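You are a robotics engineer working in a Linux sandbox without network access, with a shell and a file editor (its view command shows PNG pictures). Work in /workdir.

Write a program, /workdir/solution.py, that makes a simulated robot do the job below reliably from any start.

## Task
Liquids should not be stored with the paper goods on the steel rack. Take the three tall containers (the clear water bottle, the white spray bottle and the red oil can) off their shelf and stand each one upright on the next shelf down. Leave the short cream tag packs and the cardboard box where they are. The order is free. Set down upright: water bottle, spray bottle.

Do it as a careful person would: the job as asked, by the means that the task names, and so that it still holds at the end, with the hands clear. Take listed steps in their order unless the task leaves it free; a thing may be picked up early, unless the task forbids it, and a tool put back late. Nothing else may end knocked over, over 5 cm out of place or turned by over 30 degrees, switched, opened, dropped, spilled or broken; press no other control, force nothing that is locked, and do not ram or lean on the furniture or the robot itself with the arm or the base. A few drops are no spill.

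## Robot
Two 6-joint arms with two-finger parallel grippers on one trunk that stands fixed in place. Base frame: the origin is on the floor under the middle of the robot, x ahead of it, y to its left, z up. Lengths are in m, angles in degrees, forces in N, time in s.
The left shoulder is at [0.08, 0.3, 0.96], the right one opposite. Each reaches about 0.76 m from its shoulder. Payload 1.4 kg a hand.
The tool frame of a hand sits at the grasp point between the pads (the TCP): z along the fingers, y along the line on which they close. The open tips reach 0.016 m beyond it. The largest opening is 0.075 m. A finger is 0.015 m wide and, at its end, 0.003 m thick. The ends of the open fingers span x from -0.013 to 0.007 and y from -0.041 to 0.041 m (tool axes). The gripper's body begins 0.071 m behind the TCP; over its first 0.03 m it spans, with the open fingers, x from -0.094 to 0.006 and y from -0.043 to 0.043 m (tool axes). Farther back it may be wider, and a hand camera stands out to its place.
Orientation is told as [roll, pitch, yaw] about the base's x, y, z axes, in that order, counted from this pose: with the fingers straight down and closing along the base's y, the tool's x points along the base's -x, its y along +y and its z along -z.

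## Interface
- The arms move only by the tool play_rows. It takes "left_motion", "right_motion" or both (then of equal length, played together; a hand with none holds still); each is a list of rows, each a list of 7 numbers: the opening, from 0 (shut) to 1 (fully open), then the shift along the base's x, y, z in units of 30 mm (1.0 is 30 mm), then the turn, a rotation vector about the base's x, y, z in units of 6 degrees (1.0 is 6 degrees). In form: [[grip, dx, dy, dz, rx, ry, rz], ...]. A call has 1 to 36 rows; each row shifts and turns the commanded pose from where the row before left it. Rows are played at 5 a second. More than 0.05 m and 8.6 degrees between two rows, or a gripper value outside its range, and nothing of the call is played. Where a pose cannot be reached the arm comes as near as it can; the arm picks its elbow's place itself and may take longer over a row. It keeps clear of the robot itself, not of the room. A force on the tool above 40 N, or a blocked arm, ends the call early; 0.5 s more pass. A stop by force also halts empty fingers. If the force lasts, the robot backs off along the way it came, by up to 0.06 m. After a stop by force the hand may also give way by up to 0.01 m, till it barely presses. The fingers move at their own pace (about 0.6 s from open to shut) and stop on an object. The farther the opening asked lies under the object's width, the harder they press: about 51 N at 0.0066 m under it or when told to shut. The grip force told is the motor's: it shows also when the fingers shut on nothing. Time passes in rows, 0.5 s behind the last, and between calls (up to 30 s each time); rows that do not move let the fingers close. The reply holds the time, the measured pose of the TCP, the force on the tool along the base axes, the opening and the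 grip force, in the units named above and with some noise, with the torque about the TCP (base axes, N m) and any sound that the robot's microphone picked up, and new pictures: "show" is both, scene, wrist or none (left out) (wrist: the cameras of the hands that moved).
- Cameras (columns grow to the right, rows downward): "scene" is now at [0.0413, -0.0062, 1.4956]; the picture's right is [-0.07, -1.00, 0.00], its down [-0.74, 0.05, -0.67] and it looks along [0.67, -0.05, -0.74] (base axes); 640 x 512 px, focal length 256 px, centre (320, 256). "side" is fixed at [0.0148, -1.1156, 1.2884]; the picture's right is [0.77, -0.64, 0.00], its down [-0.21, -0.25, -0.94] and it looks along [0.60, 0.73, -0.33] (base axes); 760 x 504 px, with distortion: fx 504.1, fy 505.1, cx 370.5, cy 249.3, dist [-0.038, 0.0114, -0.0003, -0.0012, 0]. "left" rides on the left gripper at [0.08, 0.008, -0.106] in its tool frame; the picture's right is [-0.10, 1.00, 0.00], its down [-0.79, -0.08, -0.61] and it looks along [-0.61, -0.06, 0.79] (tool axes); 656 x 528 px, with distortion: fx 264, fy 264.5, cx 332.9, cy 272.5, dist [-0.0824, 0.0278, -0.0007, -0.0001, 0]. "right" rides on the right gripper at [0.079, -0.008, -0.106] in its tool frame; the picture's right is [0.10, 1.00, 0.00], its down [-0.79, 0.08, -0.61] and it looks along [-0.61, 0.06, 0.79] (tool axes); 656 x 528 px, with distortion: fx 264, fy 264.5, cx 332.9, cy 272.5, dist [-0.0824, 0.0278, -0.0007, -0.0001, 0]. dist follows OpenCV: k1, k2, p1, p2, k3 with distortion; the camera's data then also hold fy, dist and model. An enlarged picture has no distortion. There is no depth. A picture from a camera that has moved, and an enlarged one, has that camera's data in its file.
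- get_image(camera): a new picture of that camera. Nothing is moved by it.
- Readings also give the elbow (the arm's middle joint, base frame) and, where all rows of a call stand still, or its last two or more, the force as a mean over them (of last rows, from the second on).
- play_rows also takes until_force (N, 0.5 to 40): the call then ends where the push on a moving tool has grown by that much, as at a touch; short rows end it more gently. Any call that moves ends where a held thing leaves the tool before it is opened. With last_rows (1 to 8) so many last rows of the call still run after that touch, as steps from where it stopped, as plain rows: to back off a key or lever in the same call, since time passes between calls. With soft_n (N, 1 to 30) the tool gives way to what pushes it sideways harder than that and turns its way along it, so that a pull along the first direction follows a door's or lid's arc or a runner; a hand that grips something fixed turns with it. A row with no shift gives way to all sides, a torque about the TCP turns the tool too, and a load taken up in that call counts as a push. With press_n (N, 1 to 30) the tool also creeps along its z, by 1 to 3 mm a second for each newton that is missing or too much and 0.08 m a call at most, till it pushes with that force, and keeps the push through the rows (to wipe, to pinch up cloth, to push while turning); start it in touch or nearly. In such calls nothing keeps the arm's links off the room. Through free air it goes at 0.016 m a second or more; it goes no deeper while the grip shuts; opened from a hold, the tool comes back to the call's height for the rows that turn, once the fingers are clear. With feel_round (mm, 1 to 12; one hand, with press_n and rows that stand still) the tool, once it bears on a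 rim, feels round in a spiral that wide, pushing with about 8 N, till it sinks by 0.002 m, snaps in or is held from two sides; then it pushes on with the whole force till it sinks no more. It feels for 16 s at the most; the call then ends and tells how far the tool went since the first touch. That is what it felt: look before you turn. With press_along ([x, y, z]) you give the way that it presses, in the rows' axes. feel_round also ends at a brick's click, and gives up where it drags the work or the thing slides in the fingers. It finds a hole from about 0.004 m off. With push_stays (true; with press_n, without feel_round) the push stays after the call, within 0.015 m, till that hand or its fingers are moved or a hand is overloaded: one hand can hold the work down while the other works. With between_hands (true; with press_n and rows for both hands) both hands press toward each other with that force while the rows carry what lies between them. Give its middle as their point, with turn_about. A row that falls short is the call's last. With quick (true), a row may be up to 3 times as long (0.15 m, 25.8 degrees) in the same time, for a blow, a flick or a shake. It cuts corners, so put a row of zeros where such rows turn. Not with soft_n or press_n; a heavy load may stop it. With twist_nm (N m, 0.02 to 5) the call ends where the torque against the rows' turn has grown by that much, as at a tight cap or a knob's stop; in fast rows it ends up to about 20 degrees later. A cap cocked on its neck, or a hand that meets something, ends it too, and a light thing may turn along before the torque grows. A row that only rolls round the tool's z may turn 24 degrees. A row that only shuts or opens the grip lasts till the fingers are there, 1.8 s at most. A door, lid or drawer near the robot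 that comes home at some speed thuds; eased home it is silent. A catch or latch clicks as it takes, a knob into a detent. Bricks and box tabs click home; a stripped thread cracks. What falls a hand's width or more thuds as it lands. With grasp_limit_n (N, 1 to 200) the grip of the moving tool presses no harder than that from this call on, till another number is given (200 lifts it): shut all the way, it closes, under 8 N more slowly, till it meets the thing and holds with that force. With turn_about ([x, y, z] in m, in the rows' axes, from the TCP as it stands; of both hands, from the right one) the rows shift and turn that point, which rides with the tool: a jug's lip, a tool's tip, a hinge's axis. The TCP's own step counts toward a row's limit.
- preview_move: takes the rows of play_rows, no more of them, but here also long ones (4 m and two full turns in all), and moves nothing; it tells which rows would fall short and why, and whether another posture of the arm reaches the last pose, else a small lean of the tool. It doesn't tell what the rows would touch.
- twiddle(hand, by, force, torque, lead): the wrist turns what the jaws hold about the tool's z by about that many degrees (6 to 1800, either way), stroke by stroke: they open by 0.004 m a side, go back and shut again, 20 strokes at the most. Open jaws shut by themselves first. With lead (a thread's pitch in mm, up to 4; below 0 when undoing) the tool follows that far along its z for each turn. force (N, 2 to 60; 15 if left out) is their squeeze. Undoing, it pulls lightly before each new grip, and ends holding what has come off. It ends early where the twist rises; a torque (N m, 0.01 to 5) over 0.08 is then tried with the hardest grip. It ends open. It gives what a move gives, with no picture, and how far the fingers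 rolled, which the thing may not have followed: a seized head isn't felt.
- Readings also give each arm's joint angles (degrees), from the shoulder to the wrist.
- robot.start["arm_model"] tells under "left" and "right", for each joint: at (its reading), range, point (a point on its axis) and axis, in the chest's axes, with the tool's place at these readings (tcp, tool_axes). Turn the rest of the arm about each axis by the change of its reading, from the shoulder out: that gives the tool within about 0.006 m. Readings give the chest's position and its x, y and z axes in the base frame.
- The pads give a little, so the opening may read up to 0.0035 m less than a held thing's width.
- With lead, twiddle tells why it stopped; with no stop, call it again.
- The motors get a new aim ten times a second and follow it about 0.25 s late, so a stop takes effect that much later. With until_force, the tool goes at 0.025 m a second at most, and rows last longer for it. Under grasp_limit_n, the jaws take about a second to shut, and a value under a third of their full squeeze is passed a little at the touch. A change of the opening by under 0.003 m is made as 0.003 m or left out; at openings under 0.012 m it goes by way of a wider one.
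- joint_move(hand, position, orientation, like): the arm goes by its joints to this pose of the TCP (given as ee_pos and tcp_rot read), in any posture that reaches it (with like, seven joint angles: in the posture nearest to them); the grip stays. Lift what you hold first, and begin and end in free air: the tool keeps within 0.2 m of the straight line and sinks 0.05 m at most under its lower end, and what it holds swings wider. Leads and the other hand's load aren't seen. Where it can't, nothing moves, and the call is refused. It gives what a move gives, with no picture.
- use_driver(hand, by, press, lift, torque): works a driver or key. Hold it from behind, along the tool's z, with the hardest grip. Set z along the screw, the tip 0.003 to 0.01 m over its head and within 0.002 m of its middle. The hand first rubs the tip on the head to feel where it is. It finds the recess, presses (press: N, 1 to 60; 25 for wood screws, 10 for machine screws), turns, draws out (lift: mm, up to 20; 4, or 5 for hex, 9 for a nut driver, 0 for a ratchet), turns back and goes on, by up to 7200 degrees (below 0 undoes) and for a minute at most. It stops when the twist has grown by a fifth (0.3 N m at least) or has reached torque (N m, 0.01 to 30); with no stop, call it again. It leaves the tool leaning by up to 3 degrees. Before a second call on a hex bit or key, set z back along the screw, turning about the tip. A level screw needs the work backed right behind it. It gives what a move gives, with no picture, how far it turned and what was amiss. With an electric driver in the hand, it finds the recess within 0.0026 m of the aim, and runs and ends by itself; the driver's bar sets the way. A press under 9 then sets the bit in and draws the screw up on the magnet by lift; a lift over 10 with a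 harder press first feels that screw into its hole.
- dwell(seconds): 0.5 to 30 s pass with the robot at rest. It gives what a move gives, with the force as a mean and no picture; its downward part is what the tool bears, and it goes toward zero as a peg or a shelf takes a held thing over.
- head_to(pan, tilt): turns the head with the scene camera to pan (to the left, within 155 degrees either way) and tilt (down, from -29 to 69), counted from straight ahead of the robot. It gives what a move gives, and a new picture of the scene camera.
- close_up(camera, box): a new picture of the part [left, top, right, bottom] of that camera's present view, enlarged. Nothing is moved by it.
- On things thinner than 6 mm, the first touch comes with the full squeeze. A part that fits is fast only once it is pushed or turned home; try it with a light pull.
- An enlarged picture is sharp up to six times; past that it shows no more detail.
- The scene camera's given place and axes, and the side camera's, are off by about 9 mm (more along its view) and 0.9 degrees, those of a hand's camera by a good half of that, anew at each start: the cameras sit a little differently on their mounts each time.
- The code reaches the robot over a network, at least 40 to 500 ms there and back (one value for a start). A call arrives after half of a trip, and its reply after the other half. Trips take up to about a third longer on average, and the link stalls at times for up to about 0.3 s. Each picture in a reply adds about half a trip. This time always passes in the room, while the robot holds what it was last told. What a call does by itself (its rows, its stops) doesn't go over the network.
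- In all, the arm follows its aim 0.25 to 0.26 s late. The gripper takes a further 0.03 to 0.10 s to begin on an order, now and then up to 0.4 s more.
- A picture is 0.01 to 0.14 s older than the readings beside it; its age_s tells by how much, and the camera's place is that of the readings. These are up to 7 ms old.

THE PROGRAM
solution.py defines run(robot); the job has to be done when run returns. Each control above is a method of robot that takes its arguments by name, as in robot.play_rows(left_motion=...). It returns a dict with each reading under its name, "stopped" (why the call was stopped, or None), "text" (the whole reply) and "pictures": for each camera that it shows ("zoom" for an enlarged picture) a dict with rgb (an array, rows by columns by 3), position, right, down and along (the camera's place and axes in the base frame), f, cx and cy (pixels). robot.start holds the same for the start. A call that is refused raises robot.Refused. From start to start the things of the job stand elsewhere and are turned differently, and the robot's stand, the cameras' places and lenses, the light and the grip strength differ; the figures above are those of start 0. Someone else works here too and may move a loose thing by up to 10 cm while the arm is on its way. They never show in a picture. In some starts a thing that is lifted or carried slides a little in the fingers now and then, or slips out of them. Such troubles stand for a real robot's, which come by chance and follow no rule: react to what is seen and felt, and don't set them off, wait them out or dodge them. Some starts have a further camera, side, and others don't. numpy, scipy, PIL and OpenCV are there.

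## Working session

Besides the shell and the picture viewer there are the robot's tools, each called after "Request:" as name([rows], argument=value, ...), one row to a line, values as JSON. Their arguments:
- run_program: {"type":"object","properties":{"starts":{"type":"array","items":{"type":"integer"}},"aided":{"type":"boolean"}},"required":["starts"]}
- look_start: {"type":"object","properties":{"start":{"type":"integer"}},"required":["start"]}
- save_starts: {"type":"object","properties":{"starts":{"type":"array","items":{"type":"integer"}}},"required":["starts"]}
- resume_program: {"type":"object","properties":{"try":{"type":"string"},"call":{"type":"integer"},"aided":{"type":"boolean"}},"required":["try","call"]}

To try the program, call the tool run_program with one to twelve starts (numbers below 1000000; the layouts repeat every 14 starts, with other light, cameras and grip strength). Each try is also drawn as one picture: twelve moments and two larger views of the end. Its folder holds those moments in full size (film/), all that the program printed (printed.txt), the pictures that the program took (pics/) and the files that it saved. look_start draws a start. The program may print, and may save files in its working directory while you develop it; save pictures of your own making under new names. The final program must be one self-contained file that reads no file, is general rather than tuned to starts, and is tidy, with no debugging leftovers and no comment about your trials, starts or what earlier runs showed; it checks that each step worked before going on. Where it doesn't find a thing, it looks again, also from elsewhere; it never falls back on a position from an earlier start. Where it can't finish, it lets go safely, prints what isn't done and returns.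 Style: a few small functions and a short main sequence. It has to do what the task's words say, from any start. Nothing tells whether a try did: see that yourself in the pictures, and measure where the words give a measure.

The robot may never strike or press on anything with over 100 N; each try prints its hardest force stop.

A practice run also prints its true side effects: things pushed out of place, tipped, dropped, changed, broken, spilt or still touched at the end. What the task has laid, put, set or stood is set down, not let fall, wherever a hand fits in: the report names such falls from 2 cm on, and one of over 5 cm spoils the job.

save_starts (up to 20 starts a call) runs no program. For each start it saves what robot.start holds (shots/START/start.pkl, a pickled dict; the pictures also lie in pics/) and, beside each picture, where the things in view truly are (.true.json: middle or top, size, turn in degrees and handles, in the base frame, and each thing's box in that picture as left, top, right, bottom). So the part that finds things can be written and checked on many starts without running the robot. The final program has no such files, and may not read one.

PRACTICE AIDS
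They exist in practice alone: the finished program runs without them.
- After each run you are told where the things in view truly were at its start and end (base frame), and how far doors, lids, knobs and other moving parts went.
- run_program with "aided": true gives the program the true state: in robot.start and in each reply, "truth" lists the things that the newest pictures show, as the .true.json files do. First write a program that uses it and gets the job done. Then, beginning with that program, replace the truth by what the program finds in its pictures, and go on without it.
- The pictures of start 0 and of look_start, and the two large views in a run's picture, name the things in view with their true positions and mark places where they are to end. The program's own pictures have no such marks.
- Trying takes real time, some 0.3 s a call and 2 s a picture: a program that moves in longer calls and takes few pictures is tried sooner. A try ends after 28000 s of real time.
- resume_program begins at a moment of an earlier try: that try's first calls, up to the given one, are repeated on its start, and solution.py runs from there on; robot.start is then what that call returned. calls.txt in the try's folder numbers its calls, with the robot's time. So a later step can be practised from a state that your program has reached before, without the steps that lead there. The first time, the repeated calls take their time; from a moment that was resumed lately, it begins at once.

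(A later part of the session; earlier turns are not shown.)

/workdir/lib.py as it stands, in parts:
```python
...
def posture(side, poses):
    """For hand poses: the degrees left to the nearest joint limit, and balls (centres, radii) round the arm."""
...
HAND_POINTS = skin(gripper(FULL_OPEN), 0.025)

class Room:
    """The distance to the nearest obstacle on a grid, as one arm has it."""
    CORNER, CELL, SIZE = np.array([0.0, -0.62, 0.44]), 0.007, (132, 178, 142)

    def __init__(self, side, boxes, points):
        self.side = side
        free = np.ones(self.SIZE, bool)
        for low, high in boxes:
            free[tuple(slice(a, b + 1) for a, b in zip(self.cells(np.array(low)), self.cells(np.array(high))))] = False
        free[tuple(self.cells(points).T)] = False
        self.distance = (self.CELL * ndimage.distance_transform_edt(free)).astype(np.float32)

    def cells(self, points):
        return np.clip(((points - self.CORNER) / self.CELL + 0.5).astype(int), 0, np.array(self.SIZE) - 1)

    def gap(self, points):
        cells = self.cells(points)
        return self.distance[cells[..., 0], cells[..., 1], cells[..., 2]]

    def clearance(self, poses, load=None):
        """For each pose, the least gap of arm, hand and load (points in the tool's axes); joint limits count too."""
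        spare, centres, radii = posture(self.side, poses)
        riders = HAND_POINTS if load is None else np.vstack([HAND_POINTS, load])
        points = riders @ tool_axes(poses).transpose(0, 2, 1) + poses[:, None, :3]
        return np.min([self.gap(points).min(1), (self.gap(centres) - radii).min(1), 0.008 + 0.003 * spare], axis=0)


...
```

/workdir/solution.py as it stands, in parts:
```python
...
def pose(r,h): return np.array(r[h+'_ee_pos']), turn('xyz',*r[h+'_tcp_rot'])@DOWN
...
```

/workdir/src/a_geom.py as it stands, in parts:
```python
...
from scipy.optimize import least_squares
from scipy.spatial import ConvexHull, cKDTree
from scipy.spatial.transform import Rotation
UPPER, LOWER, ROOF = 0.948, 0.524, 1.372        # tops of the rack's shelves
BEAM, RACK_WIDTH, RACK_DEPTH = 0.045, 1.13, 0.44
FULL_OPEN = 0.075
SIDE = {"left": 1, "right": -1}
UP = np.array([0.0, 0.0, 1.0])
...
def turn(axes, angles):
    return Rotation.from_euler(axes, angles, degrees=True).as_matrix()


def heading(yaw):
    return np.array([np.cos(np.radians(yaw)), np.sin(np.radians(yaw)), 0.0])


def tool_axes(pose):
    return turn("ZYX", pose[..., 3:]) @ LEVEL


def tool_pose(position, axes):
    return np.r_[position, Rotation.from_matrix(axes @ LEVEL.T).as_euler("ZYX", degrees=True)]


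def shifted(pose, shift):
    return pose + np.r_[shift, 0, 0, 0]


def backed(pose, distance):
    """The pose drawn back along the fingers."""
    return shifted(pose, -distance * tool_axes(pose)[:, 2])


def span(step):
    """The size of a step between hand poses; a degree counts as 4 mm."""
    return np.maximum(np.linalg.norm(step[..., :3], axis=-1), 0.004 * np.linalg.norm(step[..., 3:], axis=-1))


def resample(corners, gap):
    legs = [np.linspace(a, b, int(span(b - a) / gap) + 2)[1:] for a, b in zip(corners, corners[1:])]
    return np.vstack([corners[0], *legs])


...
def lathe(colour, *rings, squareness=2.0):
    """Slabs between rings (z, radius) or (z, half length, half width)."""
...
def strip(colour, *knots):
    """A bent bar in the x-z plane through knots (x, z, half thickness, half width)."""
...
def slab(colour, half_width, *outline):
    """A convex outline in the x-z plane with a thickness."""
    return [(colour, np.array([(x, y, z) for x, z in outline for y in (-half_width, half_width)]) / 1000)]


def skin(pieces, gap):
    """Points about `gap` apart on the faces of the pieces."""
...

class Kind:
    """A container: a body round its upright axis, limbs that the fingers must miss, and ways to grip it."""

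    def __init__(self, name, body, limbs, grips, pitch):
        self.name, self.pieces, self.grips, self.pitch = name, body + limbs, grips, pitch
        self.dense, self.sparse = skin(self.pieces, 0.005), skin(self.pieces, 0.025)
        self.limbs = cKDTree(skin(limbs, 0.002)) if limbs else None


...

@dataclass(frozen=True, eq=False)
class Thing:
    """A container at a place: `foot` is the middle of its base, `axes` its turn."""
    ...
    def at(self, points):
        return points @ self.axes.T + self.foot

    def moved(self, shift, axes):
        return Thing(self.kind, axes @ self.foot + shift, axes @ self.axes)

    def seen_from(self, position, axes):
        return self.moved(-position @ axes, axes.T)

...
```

```bash
cd /workdir; python3 - <<'E'
s=open('src/a_geom.py').read()
a=s.index('class Kind:'); b=s.index('@dataclass(frozen=True, eq=False)\nclass Thing')
s=s[:a]+'''class Field:
    """The distance to the nearest of some points and boxes, kept on a grid."""

    def __init__(self, low, high, cell, points, boxes=()):
        self.low, self.cell = np.array(low), cell
        self.size = ((high - self.low) / cell).astype(int) + 1
        free = np.ones(self.size, bool)
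        for corners in boxes:
            free[tuple(slice(a, b + 1) for a, b in self.cells(np.array(corners)).T)] = False
        free[tuple(self.cells(points).T)] = False
        self.distance = (cell * ndimage.distance_transform_edt(free)).astype(np.float32)

    def cells(self, points):
        return np.clip(((points - self.low) / self.cell + 0.5).astype(int), 0, self.size - 1)

    def __call__(self, points):
        cells = self.cells(points)
        return self.distance[cells[..., 0], cells[..., 1], cells[..., 2]]


@dataclass(frozen=True)
class Grip:
    """A way to hold a container at which the tall fingers and the palm miss its other parts."""
    point: tuple        # (x, z) of the grasp point on the container
    widths: tuple       # least and greatest opening that means it is held there
    facing: float       # heading of the fingers against the container's x axis ...
    leeway: float       # ... and how far it may differ
    pitches: tuple
    cost: float = 0.0


class Kind:
    def __init__(self, name, pieces, grips):
        self.name, self.pieces, self.grips = name, pieces, grips
        self.points, dense = skin(pieces, 0.025), skin(pieces, 0.004)
        self.field = Field(dense.min(0) - 0.11, dense.max(0) + 0.11, 0.005, dense)


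WATER = Kind("water bottle",
             lathe("clear", (0, 26), (6, 32), (57, 32)) + lathe("green", (57, 32), (61, 32))
             + lathe("white", (61, 32), (107, 32)) + lathe("green", (107, 32), (109, 32))
             + lathe("clear", (109, 32), (136, 32), (190, 13), (197, 13)) + lathe("yellow", (197, 16), (216, 16)),
             [Grip((0, 0.118), (0.055, 0.069), 0, 180, (18, 12, 7))])
SPRAY = Kind("spray bottle",
             lathe("white", (0, 47, 24), (7, 52, 29), (100, 52, 29), (115, 48, 27), squareness=2.8)
             + lathe("white", (115, 48, 27), (150, 30, 19), (178, 14.5), (186, 13.5), (208, 13.5), squareness=2.2)
             + lathe("yellow", (208, 16.5), (229, 16.5)) + lathe("yellow", (229, 11), (241, 11))
             + slab("white", 12, (-46, 250), (-46, 270), (22, 270), (31, 260), (36, 241), (-14, 241))
             + slab("white", 12, (16, 241), (36, 241), (39, 232), (34, 226))
             + slab("yellow", 8, (-59, 251), (-59, 267), (-46, 267), (-46, 251))
             + strip("yellow", (-37, 247, 4.5, 6.5), (-44, 220, 4, 6.5), (-42, 200, 3, 6.5)),
             [Grip((-0.008, 0.135), (0.035, 0.062), 0, 25, (3, 0)), Grip((0.005, 0.135), (0.035, 0.062), 180, 25, (7, 3)),
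              Grip((0, 0.160), (0.022, 0.062), 180, 95, (0,), 0.3)])
OIL = Kind("oil can",
           lathe("red", (0, 39), (66, 39), (71, 37.5), (96, 17)) + lathe("brass", (96, 19), (109, 19), (112, 8), (128, 8))
           + strip("brass", (0, 128, 4.5, 4.5), (-10, 148, 4.3, 4.3), (-25, 165, 4, 4), (-50, 178, 3.5, 3.5),
                   (-80, 183, 3, 3), (-118, 182, 2.2, 2.2))
           + strip("steel", (9, 125, 1, 6), (30, 129, 1, 7), (45, 126, 1, 7), (61, 117, 1, 7))
           + strip("red", (20, 104, 1.3, 8), (52, 100, 1.3, 8), (62, 93, 1.3, 8), (64, 85, 1.3, 8), (64, 35, 1.3, 8),
                   (60, 25, 1.3, 8), (39, 13, 1.3, 8)),
           [Grip((0.003, 0.105), (0.031, 0.046), 180, 12, (28, 24, 20)),
            Grip((-0.022, 0.160), (0.003, 0.014), 0, 12, (28, 24, 20), 0.3)])
KINDS = (WATER, SPRAY, OIL)


'''+s[b:]
s=s.replace('from scipy.spatial import ConvexHull, cKDTree','from scipy.spatial import ConvexHull')
open('src/a_geom.py','w').write(s)

s=open('src/b_plan.py').read()
a=s.index('class Room:')
s=s[:a]+'''def rest_pose(side):
    return np.array([0.30, 0.32 * SIDE[side], 1.03, 0, 45, 0])


def surroundings(front, middle, clutter):
    """The distance field of the rack, the robot's stand and the things that stay."""
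    right, left = middle - RACK_WIDTH / 2, middle + RACK_WIDTH / 2
    boxes = [((front, right, top - BEAM), (front + RACK_DEPTH, left, top)) for top in (LOWER, UPPER, ROOF)]
    boxes += [((front - 0.005, y, 0), (front + 0.04, y + 0.045, 2)) for y in (right - 0.035, left - 0.01)]
    boxes += [((-0.1, -0.45, 0.79), (0.18, 0.45, 0.865)), ((-0.1, -0.1, 0), (0.1, 0.1, 0.8))]
    return Field((0.0, -0.62, 0.44), (0.92, 0.62, 1.43), 0.007, clutter, boxes)


@dataclass(frozen=True)
class Room:
    """What one arm has to keep clear of, the other arm at rest included."""
    side: str
    fixed: Field
    things: tuple

    def gap(self, points):
        other_arm = np.abs(points - (0.13, -0.32 * SIDE[self.side], 1.13)) - (0.2, 0.07, 0.22)
        return np.min([self.fixed(points), other_arm.max(-1)]
                      + [thing.kind.field((points - thing.foot) @ thing.axes) for thing in self.things], axis=0)

    def clearance(self, poses, load=None):
        """For each pose, the least gap of arm, hand and load (points in the tool's axes); joint limits count too."""
        spare, centres, radii = posture(self.side, poses)
        riders = HAND_POINTS if load is None else np.vstack([HAND_POINTS, load])
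        points = np.concatenate([centres, riders @ tool_axes(poses).transpose(0, 2, 1) + poses[:, None, :3]], 1)
        gaps = self.gap(points) - np.r_[radii, np.zeros(len(riders))]
        return np.minimum(gaps.min(1), 0.008 + 0.003 * spare)

    def without(self, kind):
        return replace(self, things=tuple(thing for thing in self.things if thing.kind is not kind))


def crowding(clearance, wanted=0.04):
    return np.maximum(0, 1 - clearance / wanted) ** 2


def route(room, start, goal, guesses, load=None, tries=400):
    """A short, roomy way from start to goal, improved from the best of some guessed lists of corners.

    Returns its cost, its least clearance and its corners.
    """
    def cost(corners):
        poses = resample([start, *corners, goal], 0.02)
        clearance = room.clearance(poses, load)[1:]
        tilt = 0 if load is None else np.sum(((poses[:, 4] - start[4]) / 40) ** 2) / 10
        return span(np.diff(poses, axis=0)) @ (1 + 30 * crowding(clearance)) + 3 * crowding(clearance.min(), 0.025) + tilt

    costs = [cost(corners) for corners in guesses]
    least, best = min(costs), np.array(guesses[int(np.argmin(costs))], float)
    chance = np.random.default_rng(0)
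    for _ in range(tries):
        step = chance.normal(size=6) * (0.025, 0.04, 0.025, 10, 4, 0) * (chance.random(6) < 0.5) * chance.choice((0.4, 1.5))
        first = chance.integers(len(best))
        trial = best.copy()
        trial[first:first + chance.integers(1, 3)] += step
        if (price := cost(trial)) < least:
            least, best = price, trial
    corners = np.array([start, *best, goal])
    return least, room.clearance(resample(corners, 0.008), load).min(), corners


# ---------------------------------------------------------------- plans

STAND_OFF, LIFT, HOVER, LEAST_GAP = 0.11, 0.05, 0.04, 0.010


@dataclass(frozen=True)
class Plan:
    cost: float
    side: str
    thing: Thing
    grip: Grip
    grasp: np.ndarray
    carry: np.ndarray = None


def cheapest(options, count):
    return sorted(options, key=lambda option: option.cost)[:count]


def grasps(room, thing):
    """The grasps that this arm can come in to and lift from."""
    others = room.without(thing.kind)
    for grip in thing.kind.grips:
        for offset, pitch in product(np.linspace(-grip.leeway, grip.leeway, int(grip.leeway / 3) + 1), grip.pitches):
            yaw = (thing.yaw + grip.facing + offset + 180) % 360 - 180
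            if abs(yaw) > 75:
                continue
            grasp = np.r_[thing.at(np.array([grip.point[0], 0, grip.point[1]])), yaw, pitch, 0]
            clearance = others.clearance(resample([backed(grasp, STAND_OFF), grasp, shifted(grasp, UP * LIFT)], 0.02))
            if clearance.min() > LEAST_GAP:
                askew = 0 if grip.leeway == 180 else (offset / grip.leeway) ** 2
                cost = 6 * crowding(clearance.min()) + 0.3 * askew + 0.01 * abs(pitch - grip.pitches[0]) + grip.cost
                yield Plan(cost + 0.2 * (yaw / 60) ** 2, room.side, thing, grip, grasp)


def spots(room, front, plan, load):
    """Hand poses above free places on the lower shelf, with their costs, the best first."""
    height = plan.grasp[2] - plan.thing.foot[2] + LOWER
    poses = np.array([(front + x, y, height, yaw, *plan.grasp[4:]) for x, y, yaw in
                      product((0.10, 0.13, 0.16), np.arange(-0.36, 0.37, 0.03), range(-60, 61, 15))])
    above = shifted(poses, UP * HOVER)
    away = poses - np.c_[STAND_OFF * tool_axes(poses)[:, :, 2], np.zeros((len(poses), 3))]
    clearance = np.min([room.clearance(poses), room.clearance(away), room.clearance(above, load) + 0.01], axis=0)
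    costs = 6 * crowding(clearance) + (poses[:, 0] - front - 0.13) ** 2 * 100
    for thing in room.things:
        if thing.foot[2] < UPPER - BEAM:
            costs += 6 * crowding(np.linalg.norm(poses[:, :2] - thing.foot[:2], axis=1), 0.22)
    return [(costs[i], above[i]) for i in np.argsort(costs) if clearance[i] > LEAST_GAP]


def with_carry(room, front, plan, tries):
    """The plan with a way to the lower shelf, or None."""
    load = plan.thing.seen_from(plan.grasp[:3], tool_axes(plan.grasp)).at(plan.thing.kind.points)
    start, sign = shifted(plan.grasp, UP * LIFT), SIDE[room.side]

    def way(spot_cost, goal, tries):
        guesses = [[shifted(start, -0.08 * heading(start[3])), (front - 0.1, -sign * y, start[2], -sign * yaw, *start[4:]),
                    (front - 0.1, -sign * y, goal[2] + 0.04, -sign * yaw, goal[4] + tilt, goal[5]),
                    shifted(goal, 0.02 * UP - 0.06 * heading(goal[3]))]
                   for y, yaw, tilt in product((-0.06, 0.04, 0.14), (40, 65), (0, 10))]
        cost, gap, corners = route(room, start, goal, guesses, load, tries)
        return gap, replace(plan, cost=plan.cost + spot_cost + cost, carry=corners)

    free = spots(room, front, plan, load)
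    if not free:
        return None
    spot = min(free[:36:3], key=lambda spot: way(*spot, 0)[1].cost)
    gap, plan = way(*spot, tries)
    return plan if gap > LEAST_GAP else None


def best_plan(fixed, front, things, wanted):
    """The easiest move among the wanted things, or None."""
    rooms = {side: Room(side, fixed, tuple(things)) for side in SIDE}
    options = [plan for thing in wanted for room in rooms.values() for plan in cheapest(grasps(room, thing), 1)]
    plans = []
    for option in cheapest(options, 6):
        if plan := with_carry(rooms[option.side].without(option.thing.kind), front, option, 400):
            plans.append(plan)
        if len(plans) == 2:
            break
    return cheapest(plans, 1)[0] if plans else None


def free_way(room, start, goal):
    """Corners of a way for the empty hand, or None."""
    sign = SIDE[room.side]
    guesses = [np.linspace(start, goal, 5)[1:4]]
    guesses += [[(x, y * sign, start[2], yaw * sign, max(start[4], 20), 0), (x, y * sign, (start[2] + goal[2]) / 2, yaw * sign, 45, 0),
                 (x, y * sign, goal[2], yaw * sign, max(goal[4], 20), 0)] for x, y, yaw in product((0.36, 0.42), (0.2, 0.05), (-20, -50))]
    _, gap, corners = route(room, start, goal, guesses, tries=300)
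    return corners if gap > 0.5 * min(LEAST_GAP, room.clearance(corners[[0, -1]]).min()) else None

'''
open('src/b_plan.py','w').write(s)
E
cat > src/truth.py <<'E'

def from_truth(truth):
    things=[];clutter=[]
    T={t['name']:t for t in truth}
    mid=T['fourth rack shelf']['top'][1]
    for k,off in ((WATER,0),(SPRAY,.004),(OIL,.025)):
        t=T[k.name]
        things.append(Thing(k,np.r_[t['centre'][:2],UPPER]+off*heading(t['yaw']),turn('z',t['yaw'])))
    bx=[(t['centre'],t['size'],t['yaw']) for t in truth if 'tag' in t['name']]
    bx+=[((.677,mid-.382,1.008),(.33,.25,.12),-90),((.59,mid-.3,.563),(.284,.036,.078),-90),((.77,mid-.3,.55),(.35,.22,.06),-90)]
    for c,s,y in bx:
        g=np.stack(np.meshgrid(*[np.linspace(-a/2,a/2,int(a/.005)+2) for a in s]),-1).reshape(-1,3)
        clutter.append(g@turn('z',y).T+c)
    return .495,mid,things,np.vstack(clutter)
E
cat src/a_geom.py src/b_plan.py src/truth.py > lib.py; cat > t2.py <<'E'
from lib import *
import json,time,sys
np.set_printoptions(linewidth=250,precision=3,suppress=True)
for st in map(int,sys.argv[1:]):
    front,mid,things,cl=from_truth(json.load(open(f'shots/{st}/pics/000_scene.true.json'))['things'])
    t0=time.time(); F=surroundings(front,mid,cl); print('start',st,'field %.1f'%(time.time()-t0))
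    for _ in range(3):
        t0=time.time()
        p=best_plan(F,front,things,[t for t in things if t.foot[2]>.9])
        if p is None: print('   NONE',[(t.kind.name,t.foot,t.yaw) for t in things if t.foot[2]>.9]); break
        room=Room(p.side,F,tuple(things)); o=room.without(p.thing.kind)
        held=p.thing.seen_from(p.grasp[:3],tool_axes(p.grasp))
        cc=o.clearance(resample(p.carry,.008),held.at(held.kind.points))
        end=shifted(p.carry[-1],-UP*HOVER)
        w=free_way(room,rest_pose(p.side),backed(p.grasp,STAND_OFF))
        things=list(o.things)+[held.moved(end[:3],tool_axes(end))]
        room2=Room(p.side,F,tuple(things))
        w2=free_way(room2,backed(end,STAND_OFF),rest_pose(p.side))
        g=lambda r,w:-1 if w is None else r.clearance(resample(w,.008)).min()*1000
        print('  %-12s %-5s cost %.1f z%.3f'%(p.thing.kind.name,p.side,p.cost,p.grip.point[1]),p.grasp[[0,1,3,4]],'gap %.0f carry %.0f'%(1000*o.clearance(p.grasp[None])[0],1000*cc.min()),'tilt %.0f'%np.ptp(p.carry[:,4]),'->',end[[0,1,3]],'ways %.0f %.0f'%(g(room,w),g(room2,w2)),'%.1fs'%(time.time()-t0))
E
(python3 t2.py 0 1 2 3 4 5 6 > o1.txt &  python3 t2.py 7 8 9 10 11 12 13 > o2.txt; wait); cat o1.txt o2.txt
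```

```text
start 0 field 0.3
start 7 field 0.4Traceback (most recent call last):
  File "/workdir/t2.py", line 9, in <module>
    p=best_plan(F,front,things,[t for t in things if t.foot[2]>.9])
  File "/workdir/lib.py", line 383, in best_plan
    if plan := with_carry(rooms[option.side].without(option.thing.kind), front, option, 400):
               ~~~~~~~~~~^^^^^^^^^^^^^^^^^^^^^^^^^^^^^^^^^^^^^^^^^^^^^^^^^^^^^^^^^^^^^^^^^^^
  File "/workdir/lib.py", line 372, in with_carry
    spot = min(free[:36:3], key=lambda spot: way(*spot, 0)[1].cost)
  File "/workdir/lib.py", line 372, in <lambda>
    spot = min(free[:36:3], key=lambda spot: way(*spot, 0)[1].cost)
                                             ~~~^^^^^^^^^^
  File "/workdir/lib.py", line 366, in way
    cost, gap, corners = route(room, start, goal, guesses, load, tries)
                         ~~~~~^^^^^^^^^^^^^^^^^^^^^^^^^^^^^^^^^^^^^^^^^
  File "/workdir/lib.py", line 292, in route
    costs = [cost(corners) for corners in guesses]
             ~~~~^^^^^^^^^
  File "/workdir/lib.py", line 287, in cost
    poses = resample([start, *corners, goal], 0.02)
  File "/workdir/lib.py", line 60, in resample
    legs = [np.linspace(a, b, int(span(b - a) / gap) + 2)[1:] for a, b in zip(corners, corners[1:])]
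                                       ~~^~~
TypeError: unsupported operand type(s) for -: 'tuple' and 'tuple'
Traceback (most recent call last):
  File "/workdir/t2.py", line 9, in <module>
    p=best_plan(F,front,things,[t for t in things if t.foot[2]>.9])
  File "/workdir/lib.py", line 383, in best_plan
    if plan := with_carry(rooms[option.side].without(option.thing.kind), front, option, 400):
               ~~~~~~~~~~^^^^^^^^^^^^^^^^^^^^^^^^^^^^^^^^^^^^^^^^^^^^^^^^^^^^^^^^^^^^^^^^^^^
  File "/workdir/lib.py", line 372, in with_carry
    spot = min(free[:36:3], key=lambda spot: way(*spot, 0)[1].cost)
  File "/workdir/lib.py", line 372, in <lambda>
    spot = min(free[:36:3], key=lambda spot: way(*spot, 0)[1].cost)
                                             ~~~^^^^^^^^^^
  File "/workdir/lib.py", line 366, in way
    cost, gap, corners = route(room, start, goal, guesses, load, tries)
                         ~~~~~^^^^^^^^^^^^^^^^^^^^^^^^^^^^^^^^^^^^^^^^^
  File "/workdir/lib.py", line 292, in route
    costs = [cost(corners) for corners in guesses]
             ~~~~^^^^^^^^^
  File "/workdir/lib.py", line 287, in cost
    poses = resample([start, *corners, goal], 0.02)
  File "/workdir/lib.py", line 60, in resample
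    legs = [np.linspace(a, b, int(span(b - a) / gap) + 2)[1:] for a, b in zip(corners, corners[1:])]
                                       ~~^~~
TypeError: unsupported operand type(s) for -: 'tuple' and 'tuple'
```

```bash
cd /workdir; python3 - <<'E'
s=open('src/b_plan.py').read()
s=s.replace('poses = resample([start, *corners, goal], 0.02)','poses = resample(np.array([start, *corners, goal]), 0.02)')
open('src/b_plan.py','w').write(s)
E
cat src/a_geom.py src/b_plan.py src/truth.py > lib.py; export OMP_NUM_THREADS=1; (python3 t2.py 0 1 2 3 4 5 6 > o1.txt &  python3 t2.py 7 8 9 10 11 12 13 > o2.txt; wait); cat o1.txt o2.txt
```

```text
start 0 field 0.2
  water bottle left  cost 1.1 z0.118 [ 0.72  0.18 -1.   12.  ] gap 37 carry 35 tilt 9 -> [ 0.625  0.03  15.   ] ways 59 39 2.7s
  spray bottle right cost 3.1 z0.135 [0.648 0.024 9.    3.   ] gap 30 carry 28 tilt 14 -> [ 0.625 -0.09  60.   ] ways 47 30 2.5s
   NONE [('oil can', array([ 0.651, -0.12 ,  0.948]), np.float64(0.0))]
start 1 field 0.1
  water bottle left  cost 0.7 z0.118 [ 0.567  0.147 -2.    18.   ] gap 75 carry 35 tilt 9 -> [0.625 0.06  0.   ] ways 65 44 2.1s
  spray bottle left  cost 3.6 z0.135 [0.706 0.105 4.    3.   ] gap 30 carry 35 tilt 7 -> [  0.595  -0.15  -45.   ] ways 32 18 1.5s
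   NONE [('oil can', array([ 0.598, -0.106,  0.948]), np.float64(-77.0))]
start 2 field 0.1
  water bottle left  cost 1.0 z0.118 [ 0.632  0.206 -2.    12.   ] gap 37 carry 36 tilt 4 -> [ 0.625  0.03  15.   ] ways 67 39 2.3s
  spray bottle right cost 1.4 z0.135 [ 0.583  0.05  33.25   7.   ] gap 37 carry 38 tilt 14 -> [  0.655  -0.18  -30.   ] ways 56 42 2.6s
  oil can      right cost 4.4 z0.105 [ 0.629 -0.071  2.    20.   ] gap 44 carry 28 tilt 2 -> [  0.595  -0.09  -15.   ] ways 44 44 1.1s
start 3 field 0.1
  water bottle left  cost 0.8 z0.118 [ 0.593  0.158 15.    18.   ] gap 59 carry 33 tilt 5 -> [  0.625  -0.06  -15.   ] ways 65 41 2.1s
  spray bottle left  cost 2.7 z0.160 [  0.699   0.031 -19.      0.   ] gap 51 carry 33 tilt 16 -> [ 0.625  0.12  30.   ] ways 51 29 1.6s
   NONE [('oil can', array([ 0.658, -0.136,  0.948]), np.float64(-10.999999999999998))]
start 4 field 0.2
  water bottle left  cost 0.7 z0.118 [ 0.572  0.178 -3.    18.   ] gap 72 carry 35 tilt 6 -> [0.625 0.06  0.   ] ways 65 44 2.3s
  spray bottle right cost 2.1 z0.160 [0.635 0.022 3.    0.   ] gap 51 carry 32 tilt 11 -> [  0.655  -0.12  -30.   ] ways 35 41 2.8s
   NONE [('oil can', array([ 0.609, -0.121,  0.948]), np.float64(-2.0))]
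start 5 field 0.3
  oil can      right cost 0.9 z0.105 [ 0.556 -0.129  1.    28.   ] gap 43 carry 28 tilt 8 -> [0.595 0.03  0.   ] ways 46 41 3.4s
  spray bottle right cost 1.2 z0.135 [  0.593  -0.018 -16.      7.   ] gap 49 carry 30 tilt 19 -> [  0.595  -0.18  -30.   ] ways 58 42 4.0s
  water bottle left  cost 1.3 z0.118 [ 0.669  0.084 -3.    12.   ] gap 37 carry 35 tilt 9 -> [ 0.595  0.3   45.   ] ways 65 38 2.6s
start 6 field 0.3
  spray bottle left  cost 0.9 z0.135 [  0.559   0.114 -25.75    7.   ] gap 61 carry 35 tilt 10 -> [ 0.625 -0.03   0.   ] ways 62 37 3.2s
  water bottle left  cost 1.1 z0.118 [ 0.694  0.177  1.    12.   ] gap 37 carry 36 tilt 8 -> [ 0.625  0.18  30.   ] ways 65 38 1.9s
   NONE [('oil can', array([ 0.629, -0.06 ,  0.948]), np.float64(-17.0))]
start 7 field 0.2
  water bottle left  cost 0.7 z0.118 [ 0.527  0.14   1.    18.   ] gap 47 carry 30 tilt 6 -> [0.625 0.06  0.   ] ways 63 44 2.0s
  spray bottle left  cost 1.8 z0.135 [ 0.633  0.131 -7.     7.   ] gap 44 carry 37 tilt 10 -> [  0.595  -0.15  -45.   ] ways 63 34 1.4s
   NONE [('oil can', array([ 0.618, -0.048,  0.948]), np.float64(3.0000000000000004))]
start 8 field 0.2
  water bottle left  cost 0.7 z0.118 [ 0.563  0.094  0.    18.   ] gap 75 carry 35 tilt 7 -> [0.625 0.    0.   ] ways 64 41 1.9s
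  spray bottle left  cost 5.6 z0.135 [  0.675  -0.032 -39.      0.   ] gap 30 carry 36 tilt 12 -> [  0.595  -0.15  -30.   ] ways 30 11 2.2s
   NONE [('oil can', array([ 0.604, -0.176,  0.948]), np.float64(7.0))]
start 9 field 0.2
  water bottle left  cost 0.7 z0.118 [ 0.544  0.154  2.    18.   ] gap 80 carry 35 tilt 3 -> [0.625 0.    0.   ] ways 63 41 2.0s
  oil can      right cost 0.9 z0.105 [ 0.603 -0.162  2.    20.   ] gap 50 carry 35 tilt 6 -> [ 0.625 -0.24  30.   ] ways 44 40 2.2s
  spray bottle left  cost 3.0 z0.135 [ 0.644  0.027 20.5    0.   ] gap 30 carry 32 tilt 17 -> [ 0.655  0.15  30.   ] ways 60 32 2.2s
start 10 field 0.2
  oil can      left  cost 0.9 z0.105 [ 0.548  0.025 -9.    28.   ] gap 58 carry 28 tilt 6 -> [0.595 0.03  0.   ] ways 44 40 2.1s
  water bottle left  cost 1.6 z0.118 [ 0.686  0.326  8.    12.   ] gap 37 carry 36 tilt 10 -> [  0.655   0.18  -45.   ] ways 67 38 2.4s
  spray bottle right cost 4.6 z0.135 [ 0.618  0.148 28.     0.   ] gap 30 carry 16 tilt 25 -> [  0.655  -0.15  -30.   ] ways 62 32 2.2s
start 11 field 0.2
  spray bottle right cost 1.5 z0.135 [  0.636  -0.117 -16.      3.   ] gap 30 carry 36 tilt 12 -> [  0.625  -0.03  -15.   ] ways 60 37 2.8s
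  water bottle left  cost 3.4 z0.118 [ 0.707  0.054 -2.     7.   ] gap 23 carry 19 tilt 9 -> [ 0.655  0.15  30.   ] ways 41 41 1.9s
   NONE [('oil can', array([ 0.649, -0.247,  0.948]), np.float64(13.000000000000002))]
start 12 field 0.2
  water bottle left  cost 0.8 z0.118 [ 0.548  0.212  1.    18.   ] gap 83 carry 33 tilt 4 -> [  0.625  -0.06  -15.   ] ways 64 41 3.2s
  spray bottle left  cost 1.5 z0.135 [ 0.573  0.04  10.     3.   ] gap 46 carry 35 tilt 11 -> [ 0.655  0.12  30.   ] ways 60 41 3.7s
  oil can      right cost 3.0 z0.105 [ 0.577 -0.093 22.    20.   ] gap 57 carry 22 tilt 4 -> [ 0.625 -0.18   0.   ] ways 44 26 1.7s
start 13 field 0.2
  oil can      right cost 1.2 z0.105 [ 0.687 -0.134 20.    20.   ] gap 36 carry 33 tilt 4 -> [ 0.625 -0.06  15.   ] ways 42 41 3.1s
  spray bottle left  cost 2.2 z0.160 [  0.596   0.065 -32.516   0.   ] gap 41 carry 33 tilt 16 -> [ 0.655  0.15  30.   ] ways 72 31 3.5s
  water bottle left  cost 1.4 z0.118 [ 0.694  0.124  0.    12.   ] gap 37 carry 35 tilt 14 -> [ 0.625  0.36  45.   ] ways 67 36 2.0s
```

```bash
cd /workdir; python3 - <<'E'
s=open('src/b_plan.py').read()
s=s.replace("STAND_OFF, LIFT, HOVER, LEAST_GAP = 0.11, 0.05, 0.04, 0.010","STAND_OFF, LIFT, HOVER, LEAST_GAP = 0.11, 0.025, 0.04, 0.008")
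s=s.replace("guesses = [[shifted(start, -0.08 * heading(start[3])), (front - 0.1, -sign * y, start[2], -sign","guesses = [[shifted(start, 0.02 * UP - 0.06 * heading(start[3])), (front - 0.1, -sign * y, start[2] + 0.03, -sign")
s=s.replace("[backed(grasp, STAND_OFF), grasp, shifted(grasp, UP * LIFT)], 0.02))","[backed(grasp, STAND_OFF), grasp, shifted(grasp, UP * LIFT)], 0.02))")
open('src/b_plan.py','w').write(s)
E
cat > src/d_hand.py <<'E'

# ---------------------------------------------------------------- the hands

class Interrupted(Exception):
    """A move ended early: something was hit, or what was held has left the fingers."""


class Hand:
    def __init__(self, robot, side):
        self.robot, self.side, self.opening = robot, side, FULL_OPEN
        self.read(robot.start)

    def read(self, reply):
        self.axes = turn("xyz", reply[f"{self.side}_tcp_rot"]) @ np.diag([-1.0, 1, -1])
        self.pose = tool_pose(reply[f"{self.side}_ee_pos"], self.axes)
        if self.pose[4] > 80:       # pointing down, yaw and roll are one turn
            self.pose[[3, 5]] = (self.pose[3] - self.pose[5] + 180) % 360 - 180, 0
        self.width, self.force = reply[f"{self.side}_width"], np.array(reply[f"{self.side}_wrist_force"])
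        return reply

    def play(self, steps, **options):
        rows = [[self.opening / FULL_OPEN, *map(float, step)] for step in steps]
        return self.read(self.robot.play_rows(**{f"{self.side}_motion": rows}, **options))

    def move(self, *corners, pace=0.03, **options):
        """From where the hand is read to be, through the corners, easing in and out; `pace` is metres a row."""
        path = resample(np.array([self.pose, *corners]), 0.003)
        marks = np.r_[0, np.cumsum(span(np.diff(path, axis=0)))]
        ends = np.linspace(0, marks[-1], int(marks[-1] / (26 * pace)) + 2)
        for begin, end in zip(ends, ends[1:]):
            time = np.linspace(0, 1, int(1.25 * (end - begin) / pace) + 3)
            speed = np.minimum(1, 5 * np.minimum(time, 1 - time))
            progress = np.r_[0, np.cumsum(speed[1:] + speed[:-1])]
            poses = np.array([np.interp(begin + (end - begin) * progress / progress[-1], marks, column) for column in path.T]).T
            turns = Rotation.from_matrix(tool_axes(poses))
            reply = self.play(np.c_[np.diff(poses[:, :3], axis=0) / 0.03,
                                    (turns[1:] * turns[:-1].inv()).as_rotvec(degrees=True) / 6], **options)
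            if reply["stopped"]:
                return reply["stopped"]
        return None

    def set_opening(self, opening, **options):
        self.opening = opening
        return self.play(np.zeros((4, 6)), **options)

E
cat > src/aided.py <<'E'
import pickle
np.set_printoptions(linewidth=250,precision=3,suppress=True)
LOG=[]
def note(h,tag,target=None,pic=True):
    e='' if target is None else 'err %s'%np.round((h.pose-target)*[1e3,1e3,1e3,1,1,1],1)
    s=''
    if pic:
        r=h.robot.get_image(camera=h.side); LOG.append(dict(tag=tag,side=h.side,pose=h.pose.copy(),width=h.width,pic=r['pictures'][h.side],truth=r['truth'],name=h.name))
        t=[t for t in r['truth'] if t['name']==h.name]
        if t: s='true c-tcp %s tilt %s yaw %s'%(np.round((np.array(t[0]['centre'])-h.pose[:3])*1000),t[0]['tilt'],t[0]['yaw'])
    print('  ',tag,h.pose,e,'w %.4f'%h.width,'F',h.force,s)
def run(robot):
    hands={s:Hand(robot,s) for s in SIDE}
    for h in hands.values(): h.move(rest_pose(h.side))
    done=[]
    for k in range(3):
        r=robot.head_to(pan=0,tilt=46); LOG.append(dict(tag='head',pic=r['pictures']['scene'],truth=r['truth']))
        names={t['name'] for t in r['truth']}
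        front,mid,things,cl=from_truth(r['truth']+[t for t in robot.start['truth'] if t['name'] not in names])
        things=[t for t in things if t.kind not in [d.kind for d in done]]
        F=surroundings(front,mid,cl)
        p=best_plan(F,front,things+done,things)
        if p is None: print('no plan'); break
        h=hands[p.side]; room=Room(p.side,F,tuple(things+done)); h.name=p.thing.kind.name
        print(h.name,p.side,p.grip,p.grasp,'cost %.1f'%p.cost)
        st=h.move(*free_way(room,h.pose,backed(p.grasp,STAND_OFF))[1:],pace=.035)
        note(h,'standoff',backed(p.grasp,STAND_OFF))
        t=[t for t in LOG[-1]['truth'] if t['name']==h.name][0]
        t0=[t0 for t0 in r['truth']+robot.start['truth'] if t0['name']==h.name][0]
        d=np.array(t['centre'])-t0['centre']
        if np.abs(d).max()>.003: print('MOVED',d,t['yaw']-t0['yaw'])
        g=shifted(p.grasp,d)
        h.move(backed(g,STAND_OFF))
        st=h.move(backed(g,.05),pace=.015); note(h,'near %s'%st,backed(g,.05))
        st=h.move(g,pace=.012); note(h,'at %s'%st,g)
        h.set_opening(0); note(h,'shut',g)
        st=h.move(shifted(g,UP*LIFT),pace=.01); h.read(robot.dwell(seconds=.6)); note(h,'lift %s'%st,shifted(g,UP*LIFT))
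        for i,c in enumerate((p.carry[1:3],p.carry[3:4],p.carry[4:])):
            st=h.move(*c,pace=.025); note(h,'carry %s'%st,c[-1])
        h.read(robot.dwell(seconds=.6)); note(h,'hover',pic=False)
        end=shifted(p.carry[-1],-UP*HOVER)
        h.move(shifted(end,UP*.02),pace=.008); note(h,'low',end)
        for i in range(8):
            h.play([[0,0,-.005/.03,0,0,0]]); note(h,'step',end,pic=False)
            if h.pose[2]<end[2]-.02: break
        note(h,'down',end)
        h.set_opening(FULL_OPEN); note(h,'open',end)
        st=h.move(backed(h.pose,STAND_OFF),pace=.015); note(h,'back %s'%st)
        held=p.thing.seen_from(p.grasp[:3],tool_axes(p.grasp)); done.append(held.moved(end[:3],tool_axes(end)))
        room=Room(p.side,F,room.without(p.thing.kind).things+(done[-1],))
        st=h.move(*free_way(room,h.pose,rest_pose(p.side))[1:],pace=.035); note(h,'rest %s'%st,pic=False)
    r=robot.get_image(camera='scene'); LOG.append(dict(tag='head',pic=r['pictures']['scene'],truth=r['truth']))
    pickle.dump(LOG,open('log.pkl','wb'))
E
cat src/a_geom.py src/b_plan.py src/truth.py > lib.py;  cat lib.py src/d_hand.py src/aided.py > solution.py; export OMP_NUM_THREADS=1; (python3 t2.py 0 3 4  > o1.txt &  python3 t2.py 7 8 11 > o2.txt; wait); cat o1.txt o2.txt
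```

```text
start 0 field 0.3
  water bottle left  cost 1.2 z0.118 [ 0.72  0.18 -1.   12.  ] gap 37 carry 21 tilt 4 -> [ 0.625  0.03  15.   ] ways 59 39 3.5s
  spray bottle right cost 3.1 z0.135 [0.648 0.024 9.    3.   ] gap 30 carry 21 tilt 12 -> [ 0.625 -0.09  60.   ] ways 47 30 3.4s
   NONE [('oil can', array([ 0.651, -0.12 ,  0.948]), np.float64(0.0))]
start 3 field 0.2
  water bottle left  cost 0.8 z0.118 [ 0.593  0.158 -3.    18.   ] gap 63 carry 21 tilt 4 -> [  0.625  -0.06  -15.   ] ways 65 41 2.8s
  spray bottle left  cost 2.5 z0.160 [ 0.699  0.031 -6.742  0.   ] gap 51 carry 21 tilt 13 -> [ 0.625  0.12  30.   ] ways 54 29 2.8s
   NONE [('oil can', array([ 0.658, -0.136,  0.948]), np.float64(-10.999999999999998))]
start 4 field 0.2
  water bottle left  cost 0.8 z0.118 [ 0.572  0.178 -3.    18.   ] gap 72 carry 21 tilt 2 -> [0.625 0.06  0.   ] ways 65 44 2.3s
  spray bottle right cost 2.1 z0.160 [ 0.635  0.022 -3.129  0.   ] gap 51 carry 21 tilt 11 -> [  0.655  -0.12  -30.   ] ways 41 41 2.6s
   NONE [('oil can', array([ 0.609, -0.121,  0.948]), np.float64(-2.0))]
start 7 field 0.3
  water bottle left  cost 0.7 z0.118 [ 0.527  0.14   1.    18.   ] gap 47 carry 21 tilt 3 -> [0.625 0.06  0.   ] ways 63 44 3.2s
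  spray bottle left  cost 1.8 z0.135 [ 0.633  0.131 -7.     7.   ] gap 44 carry 21 tilt 11 -> [  0.595  -0.15  -45.   ] ways 63 34 4.3s
   NONE [('oil can', array([ 0.618, -0.048,  0.948]), np.float64(3.0000000000000004))]
start 8 field 0.2
  water bottle left  cost 0.8 z0.118 [ 0.563  0.094  0.    18.   ] gap 75 carry 21 tilt 6 -> [0.625 0.    0.   ] ways 64 41 2.3s
  spray bottle left  cost 4.2 z0.135 [  0.675  -0.032 -39.      3.   ] gap 30 carry 21 tilt 9 -> [  0.595  -0.15  -45.   ] ways 37 18 3.7s
   NONE [('oil can', array([ 0.604, -0.176,  0.948]), np.float64(7.0))]
start 11 field 0.2
  spray bottle right cost 1.5 z0.135 [  0.636  -0.117 -16.      3.   ] gap 30 carry 21 tilt 11 -> [  0.625  -0.03  -15.   ] ways 60 37 3.0s
  water bottle left  cost 3.0 z0.118 [ 0.707  0.054 -2.     7.   ] gap 23 carry 21 tilt 12 -> [ 0.655  0.15  30.   ] ways 41 41 1.4s
   NONE [('oil can', array([ 0.649, -0.247,  0.948]), np.float64(13.000000000000002))]
```

Request:
run_program(starts=[5,4], aided=true)

```text
start 5: the program ran to its end; ended at 165 s after 111 calls; force stops 0; side effects: none; picture: runs/005_start5/film.png
truly, at the start (base frame, m): water bottle middle [0.669, 0.084, 1.054], turned 123.0 degrees; fourth rack shelf top [0.715, -0.15, 0.524], turned -90.0 degrees; spray bottle middle [0.602, -0.02, 1.083], turned 164.0 degrees; oil can middle [0.584, -0.129, 1.041], turned -179.0 degrees; small tag pack middle [0.58, 0.308, 0.966], turned -4.0 degrees; extra large tag pack middle [0.58, -0.287, 0.966], turned 3.0 degrees; small tag pack middle [0.58, 0.223, 0.966], turned -3.0 degrees
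truly, at the end (base frame, m): water bottle middle [0.639, 0.182, 0.63], turned 151.0 degrees; fourth rack shelf top [0.715, -0.15, 0.524], turned -90.0 degrees; spray bottle middle [0.644, -0.023, 0.659], turned -177.0 degrees; oil can middle [0.643, -0.202, 0.617], turned -178.0 degrees; small tag pack middle [0.58, 0.308, 0.966], turned -4.0 degrees; extra large tag pack middle [0.58, -0.287, 0.966], turned 3.0 degrees; small tag pack middle [0.58, 0.223, 0.966], turned -3.0 degrees; packing carton middle [0.677, -0.532, 1.008], turned -90.0 degrees
truly, parts that move: spray bottle trigger turns from 0 (shut) to 20 (open) degrees: -0 at the start, -0 to -0 on the way, -0 at the end; cardboard box left flap turns from -90 (shut) to 60 (open) degrees: 7 at the start, 7 to 7 on the way, 7 at the end; cardboard box front flap turns from -90 (shut) to 60 (open) degrees: 6 at the start, 6 to 6 on the way, 6 at the end
.3 -0.   5.4  0.  -0.8  0.2] w 0.0389 F [-4.4 -1.1  0.6] true c-tcp [ 26.   4. -17.] tilt 0 yaw -179.0
   lift None [ 0.552 -0.131  1.061  0.518 30.184 -1.047] err [ -4.1  -1.8 -17.4  -0.5   2.2  -1. ] w 0.0389 F [-4.8 -2.5 -4.1] true c-tcp [ 24.   1. -20.] tilt 3 yaw -179.0
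   carry None [ 0.361 -0.143  1.04  48.865 30.923  3.488] err [-0.7 -1.6 -6.7  0.7  2.5  3.5] w 0.0389 F [ 3.   2.2 -1.9] true c-tcp [ 15.  22. -20.] tilt 5 yaw -133.0
   carry None [ 0.388 -0.189  0.757 54.729 25.08   1.03 ] err [-6.5 -0.3  6.8  0.2 -1.   1. ] w 0.0389 F [-1.1 -1.2  0.9] true c-tcp [ 18.  24. -19.] tilt 1 yaw -126.0
   carry None [ 0.589 -0.21   0.663 -0.034 29.358 -4.707] err [-5.7 -0.1 -6.2 -0.   1.4 -4.7] w 0.0384 F [-1.8 -2.2 -0.5] true c-tcp [ 27.   0. -23.] tilt 5 yaw -176.0
   hover [ 0.59  -0.21   0.663 -0.134 29.358 -4.707]  w 0.0384 F [-3.  -1.  -0.3] 
   low [ 0.592 -0.209  0.645 -0.314 28.897 -0.442] err [-3.2  1.2 16.  -0.3  0.9 -0.4] w 0.0384 F [-2.9 -1.3  0. ] true c-tcp [ 26.   3. -23.] tilt 2 yaw -178.0
   step [ 0.592 -0.208  0.64  -0.2   28.898 -0.386] err [-2.9  1.8 11.1 -0.2  0.9 -0.4] w 0.0384 F [-0.2 -0.2 -0.9] 
   step [ 0.595 -0.208  0.639 -0.054 28.199 -0.214] err [ 0.4  2.3 10.1 -0.1  0.2 -0.2] w 0.0384 F [-3.   0.3  1.7] 
   step [ 0.598 -0.207  0.638  0.    27.3    0.   ] err [ 3.1  2.8  9.4  0.  -0.7  0. ] w 0.0384 F [-3.1 -0.6  1.7] 
   step [ 0.602 -0.207  0.638  0.047 26.499  0.199] err [ 6.5  3.3  9.2  0.  -1.5  0.2] w 0.0384 F [-3.1 -1.1  3. ] 
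   step [ 0.606 -0.206  0.638 -0.014 25.497  0.382] err [10.7  3.8  8.9 -0.  -2.5  0.4] w 0.0384 F [-3.4  0.2  4.2] 
   step [ 0.609 -0.206  0.638  0.119 24.494  0.547] err [13.7  4.2  8.9  0.1 -3.5  0.5] w 0.0384 F [-3.2 -1.1  5. ] 
   step [ 0.612 -0.206  0.637 -0.08  23.694  0.571] err [16.8  4.   8.3 -0.1 -4.3  0.6] w 0.0384 F [-4.6 -0.5  8.3] 
   step [ 0.615 -0.205  0.637 -0.164 22.791  0.672] err [19.8  4.9  8.1 -0.2 -5.2  0.7] w 0.0384 F [-5.7 -0.4  8.1] 
   down [ 0.615 -0.205  0.637 -0.164 22.791  0.672] err [19.8  4.9  8.1 -0.2 -5.2  0.7] w 0.0384 F [-5.7 -0.4  8.1] true c-tcp [ 28.   2. -20.] tilt 0 yaw -178.0
   open [ 0.615 -0.204  0.638 -0.073 22.792  0.63 ] err [20.1  5.6  8.9 -0.1 -5.2  0.6] w 0.0750 F [0.3 0.3 0. ] true c-tcp [ 28.   2. -21.] tilt 0 yaw -178.0
   back None [ 0.508 -0.208  0.665 -0.154 24.291  0.677]  w 0.0750 F [ 0.9 -0.8 -4. ] true c-tcp [135.   6. -48.] tilt 0 yaw -178.0
   rest None [ 0.303 -0.318  1.034 -0.621 44.1    0.194]  w 0.0750 F [-1.5  1.4 -4.5]

start 4: the program crashed; ended at 108 s after 73 calls; force stops 2, the hardest at 48 N; side effects: spray tipped; picture: runs/005_start4/film.png
truly, at the start (base frame, m): water bottle middle [0.572, 0.178, 1.054], turned 129.0 degrees; fourth rack shelf top [0.715, -0.15, 0.524], turned -90.0 degrees; spray bottle middle [0.635, 0.018, 1.083], turned 88.0 degrees; oil can middle [0.584, -0.12, 1.041], turned -2.0 degrees; small tag pack middle [0.617, 0.265, 0.966], turned -3.0 degrees; small tag pack middle [0.617, 0.35, 0.966], turned -4.0 degrees; extra large tag pack middle [0.617, -0.245, 0.966], turned 3.0 degrees; lid middle [0.572, 0.178, 1.158], turned 129.0 degrees
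truly, at the end (base frame, m): water bottle middle [0.643, 0.055, 0.63], turned 134.0 degrees; fourth rack shelf top [0.715, -0.15, 0.524], turned -90.0 degrees; spray bottle middle [0.761, 0.004, 0.992], turned 76.0 degrees; oil can middle [0.584, -0.12, 1.041], turned -2.0 degrees; small tag pack middle [0.617, 0.265, 0.966], turned -3.0 degrees; extra large tag pack middle [0.617, -0.245, 0.966], turned 3.0 degrees; lid middle [0.643, 0.055, 0.734], turned 134.0 degrees; large tag pack middle [0.837, -0.03, 0.966], turned -90.0 degrees; spray bottle trigger middle [0.84, -0.053, 1.003], turned to -0.0 degrees (shut 0.0, open 20.0); medium tag pack middle [0.837, 0.09, 0.966], turned -90.0 degrees; small tag pack middle [0.617, 0.35, 0.966], turned -4.0 degrees; large tag pack middle [0.837, -0.15, 0.966], turned -90.0 degrees; medium tag pack middle [0.837, 0.21, 0.966], turned -90.0 degrees; extra large tag pack middle [0.837, -0.25, 0.966], turned -90.0 degrees; duct tape middle [0.576, 0.036, 1.396], turned -77.0 degrees; duct tape middle [0.575, 0.171, 1.396], turned -84.0 degrees
truly, parts that move: spray bottle trigger turns from 0 (shut) to 20 (open) degrees: -0 at the start, -0 to -0 on the way, -0 at the end
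    0.981 -14.214 -14.634  23.902] err [-103.2  119.8  256.8   15.8  -14.6   23.9] w 0.0000 F [-2.2  1.1  1.7] true c-tcp [209.   4.  11.] tilt 83 yaw 76.0
   hover [  0.552   0.001   0.98  -13.957 -14.287  23.274]  w 0.0000 F [-2.2  1.1  0.9] 
   low [  0.551  -0.008   0.98  -20.504 -13.589  24.023] err [-103.9  111.7  295.9    9.5  -13.6   24. ] w 0.0000 F [ 0.7  2.3 -1.8] true c-tcp [210.  12.  12.] tilt 83 yaw 76.0
   step [  0.551  -0.007   0.98  -20.115 -13.743  24.637] err [-103.5  113.1  296.4    9.9  -13.7   24.6] w 0.0000 F [-1.7 -0.3  0. ] 
   step [  0.552  -0.007   0.98  -20.115 -13.743  24.637] err [-103.4  113.2  296.4    9.9  -13.7   24.6] w 0.0000 F [-1.8  1.2  0.4] 
   step [  0.552  -0.007   0.98  -20.115 -13.743  24.637] err [-103.3  113.3  296.4    9.9  -13.7   24.6] w 0.0000 F [-1.4  1.   0.4] 
   step [  0.552  -0.007   0.981 -20.115 -13.743  24.637] err [-103.2  113.3  296.5    9.9  -13.7   24.6] w 0.0000 F [-2.3  0.2 -0.6] 
   step [  0.552  -0.007   0.981 -20.115 -13.743  24.637] err [-103.2  113.4  296.5    9.9  -13.7   24.6] w 0.0000 F [-1.5  1.8  0.3] 
   step [  0.552  -0.007   0.981 -20.021 -13.785  24.614] err [-103.1  113.4  296.5   10.   -13.8   24.6] w 0.0000 F [-1.8  1.4 -0.2] 
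   step [  0.552  -0.007   0.981 -20.021 -13.785  24.614] err [-103.   113.4  296.5   10.   -13.8   24.6] w 0.0000 F [-2.   0.9  0.2] 
   step [  0.552  -0.007   0.98  -19.921 -13.785  24.614] err [-103.   113.4  296.4   10.1  -13.8   24.6] w 0.0000 F [-1.8  0.7  0.7] 
   down [  0.552  -0.007   0.98  -19.921 -13.785  24.614] err [-103.   113.4  296.4   10.1  -13.8   24.6] w 0.0000 F [-1.8  0.7  0.7] true c-tcp [209.  11.  12.] tilt 83 yaw 76.0
   open [  0.552   0.009   0.997 -16.914 -16.1    26.498] err [-103.4  129.   312.8   13.1  -16.1   26.5] w 0.0746 F [-0.5  4.6  2.1] true c-tcp [209.  -5.  -5.] tilt 83 yaw 76.0
   back None [  0.552   0.009   0.997 -16.914 -16.1    26.498]  w 0.0746 F [-0.8  3.5  2.8] true c-tcp [209.  -5.  -5.] tilt 83 yaw 76.0
Traceback (most recent call last):
  File "solution.py", line 508, in run
    st=h.move(*free_way(room,h.pose,rest_pose(p.side))[1:],pace=.035); note(h,'rest %s'%st,pic=False)
               ~~~~~~~~~~~~~~~~~~~~~~~~~~~~~~~~~~~~~~~^^^^
TypeError: 'NoneType' object is not subscriptable
```

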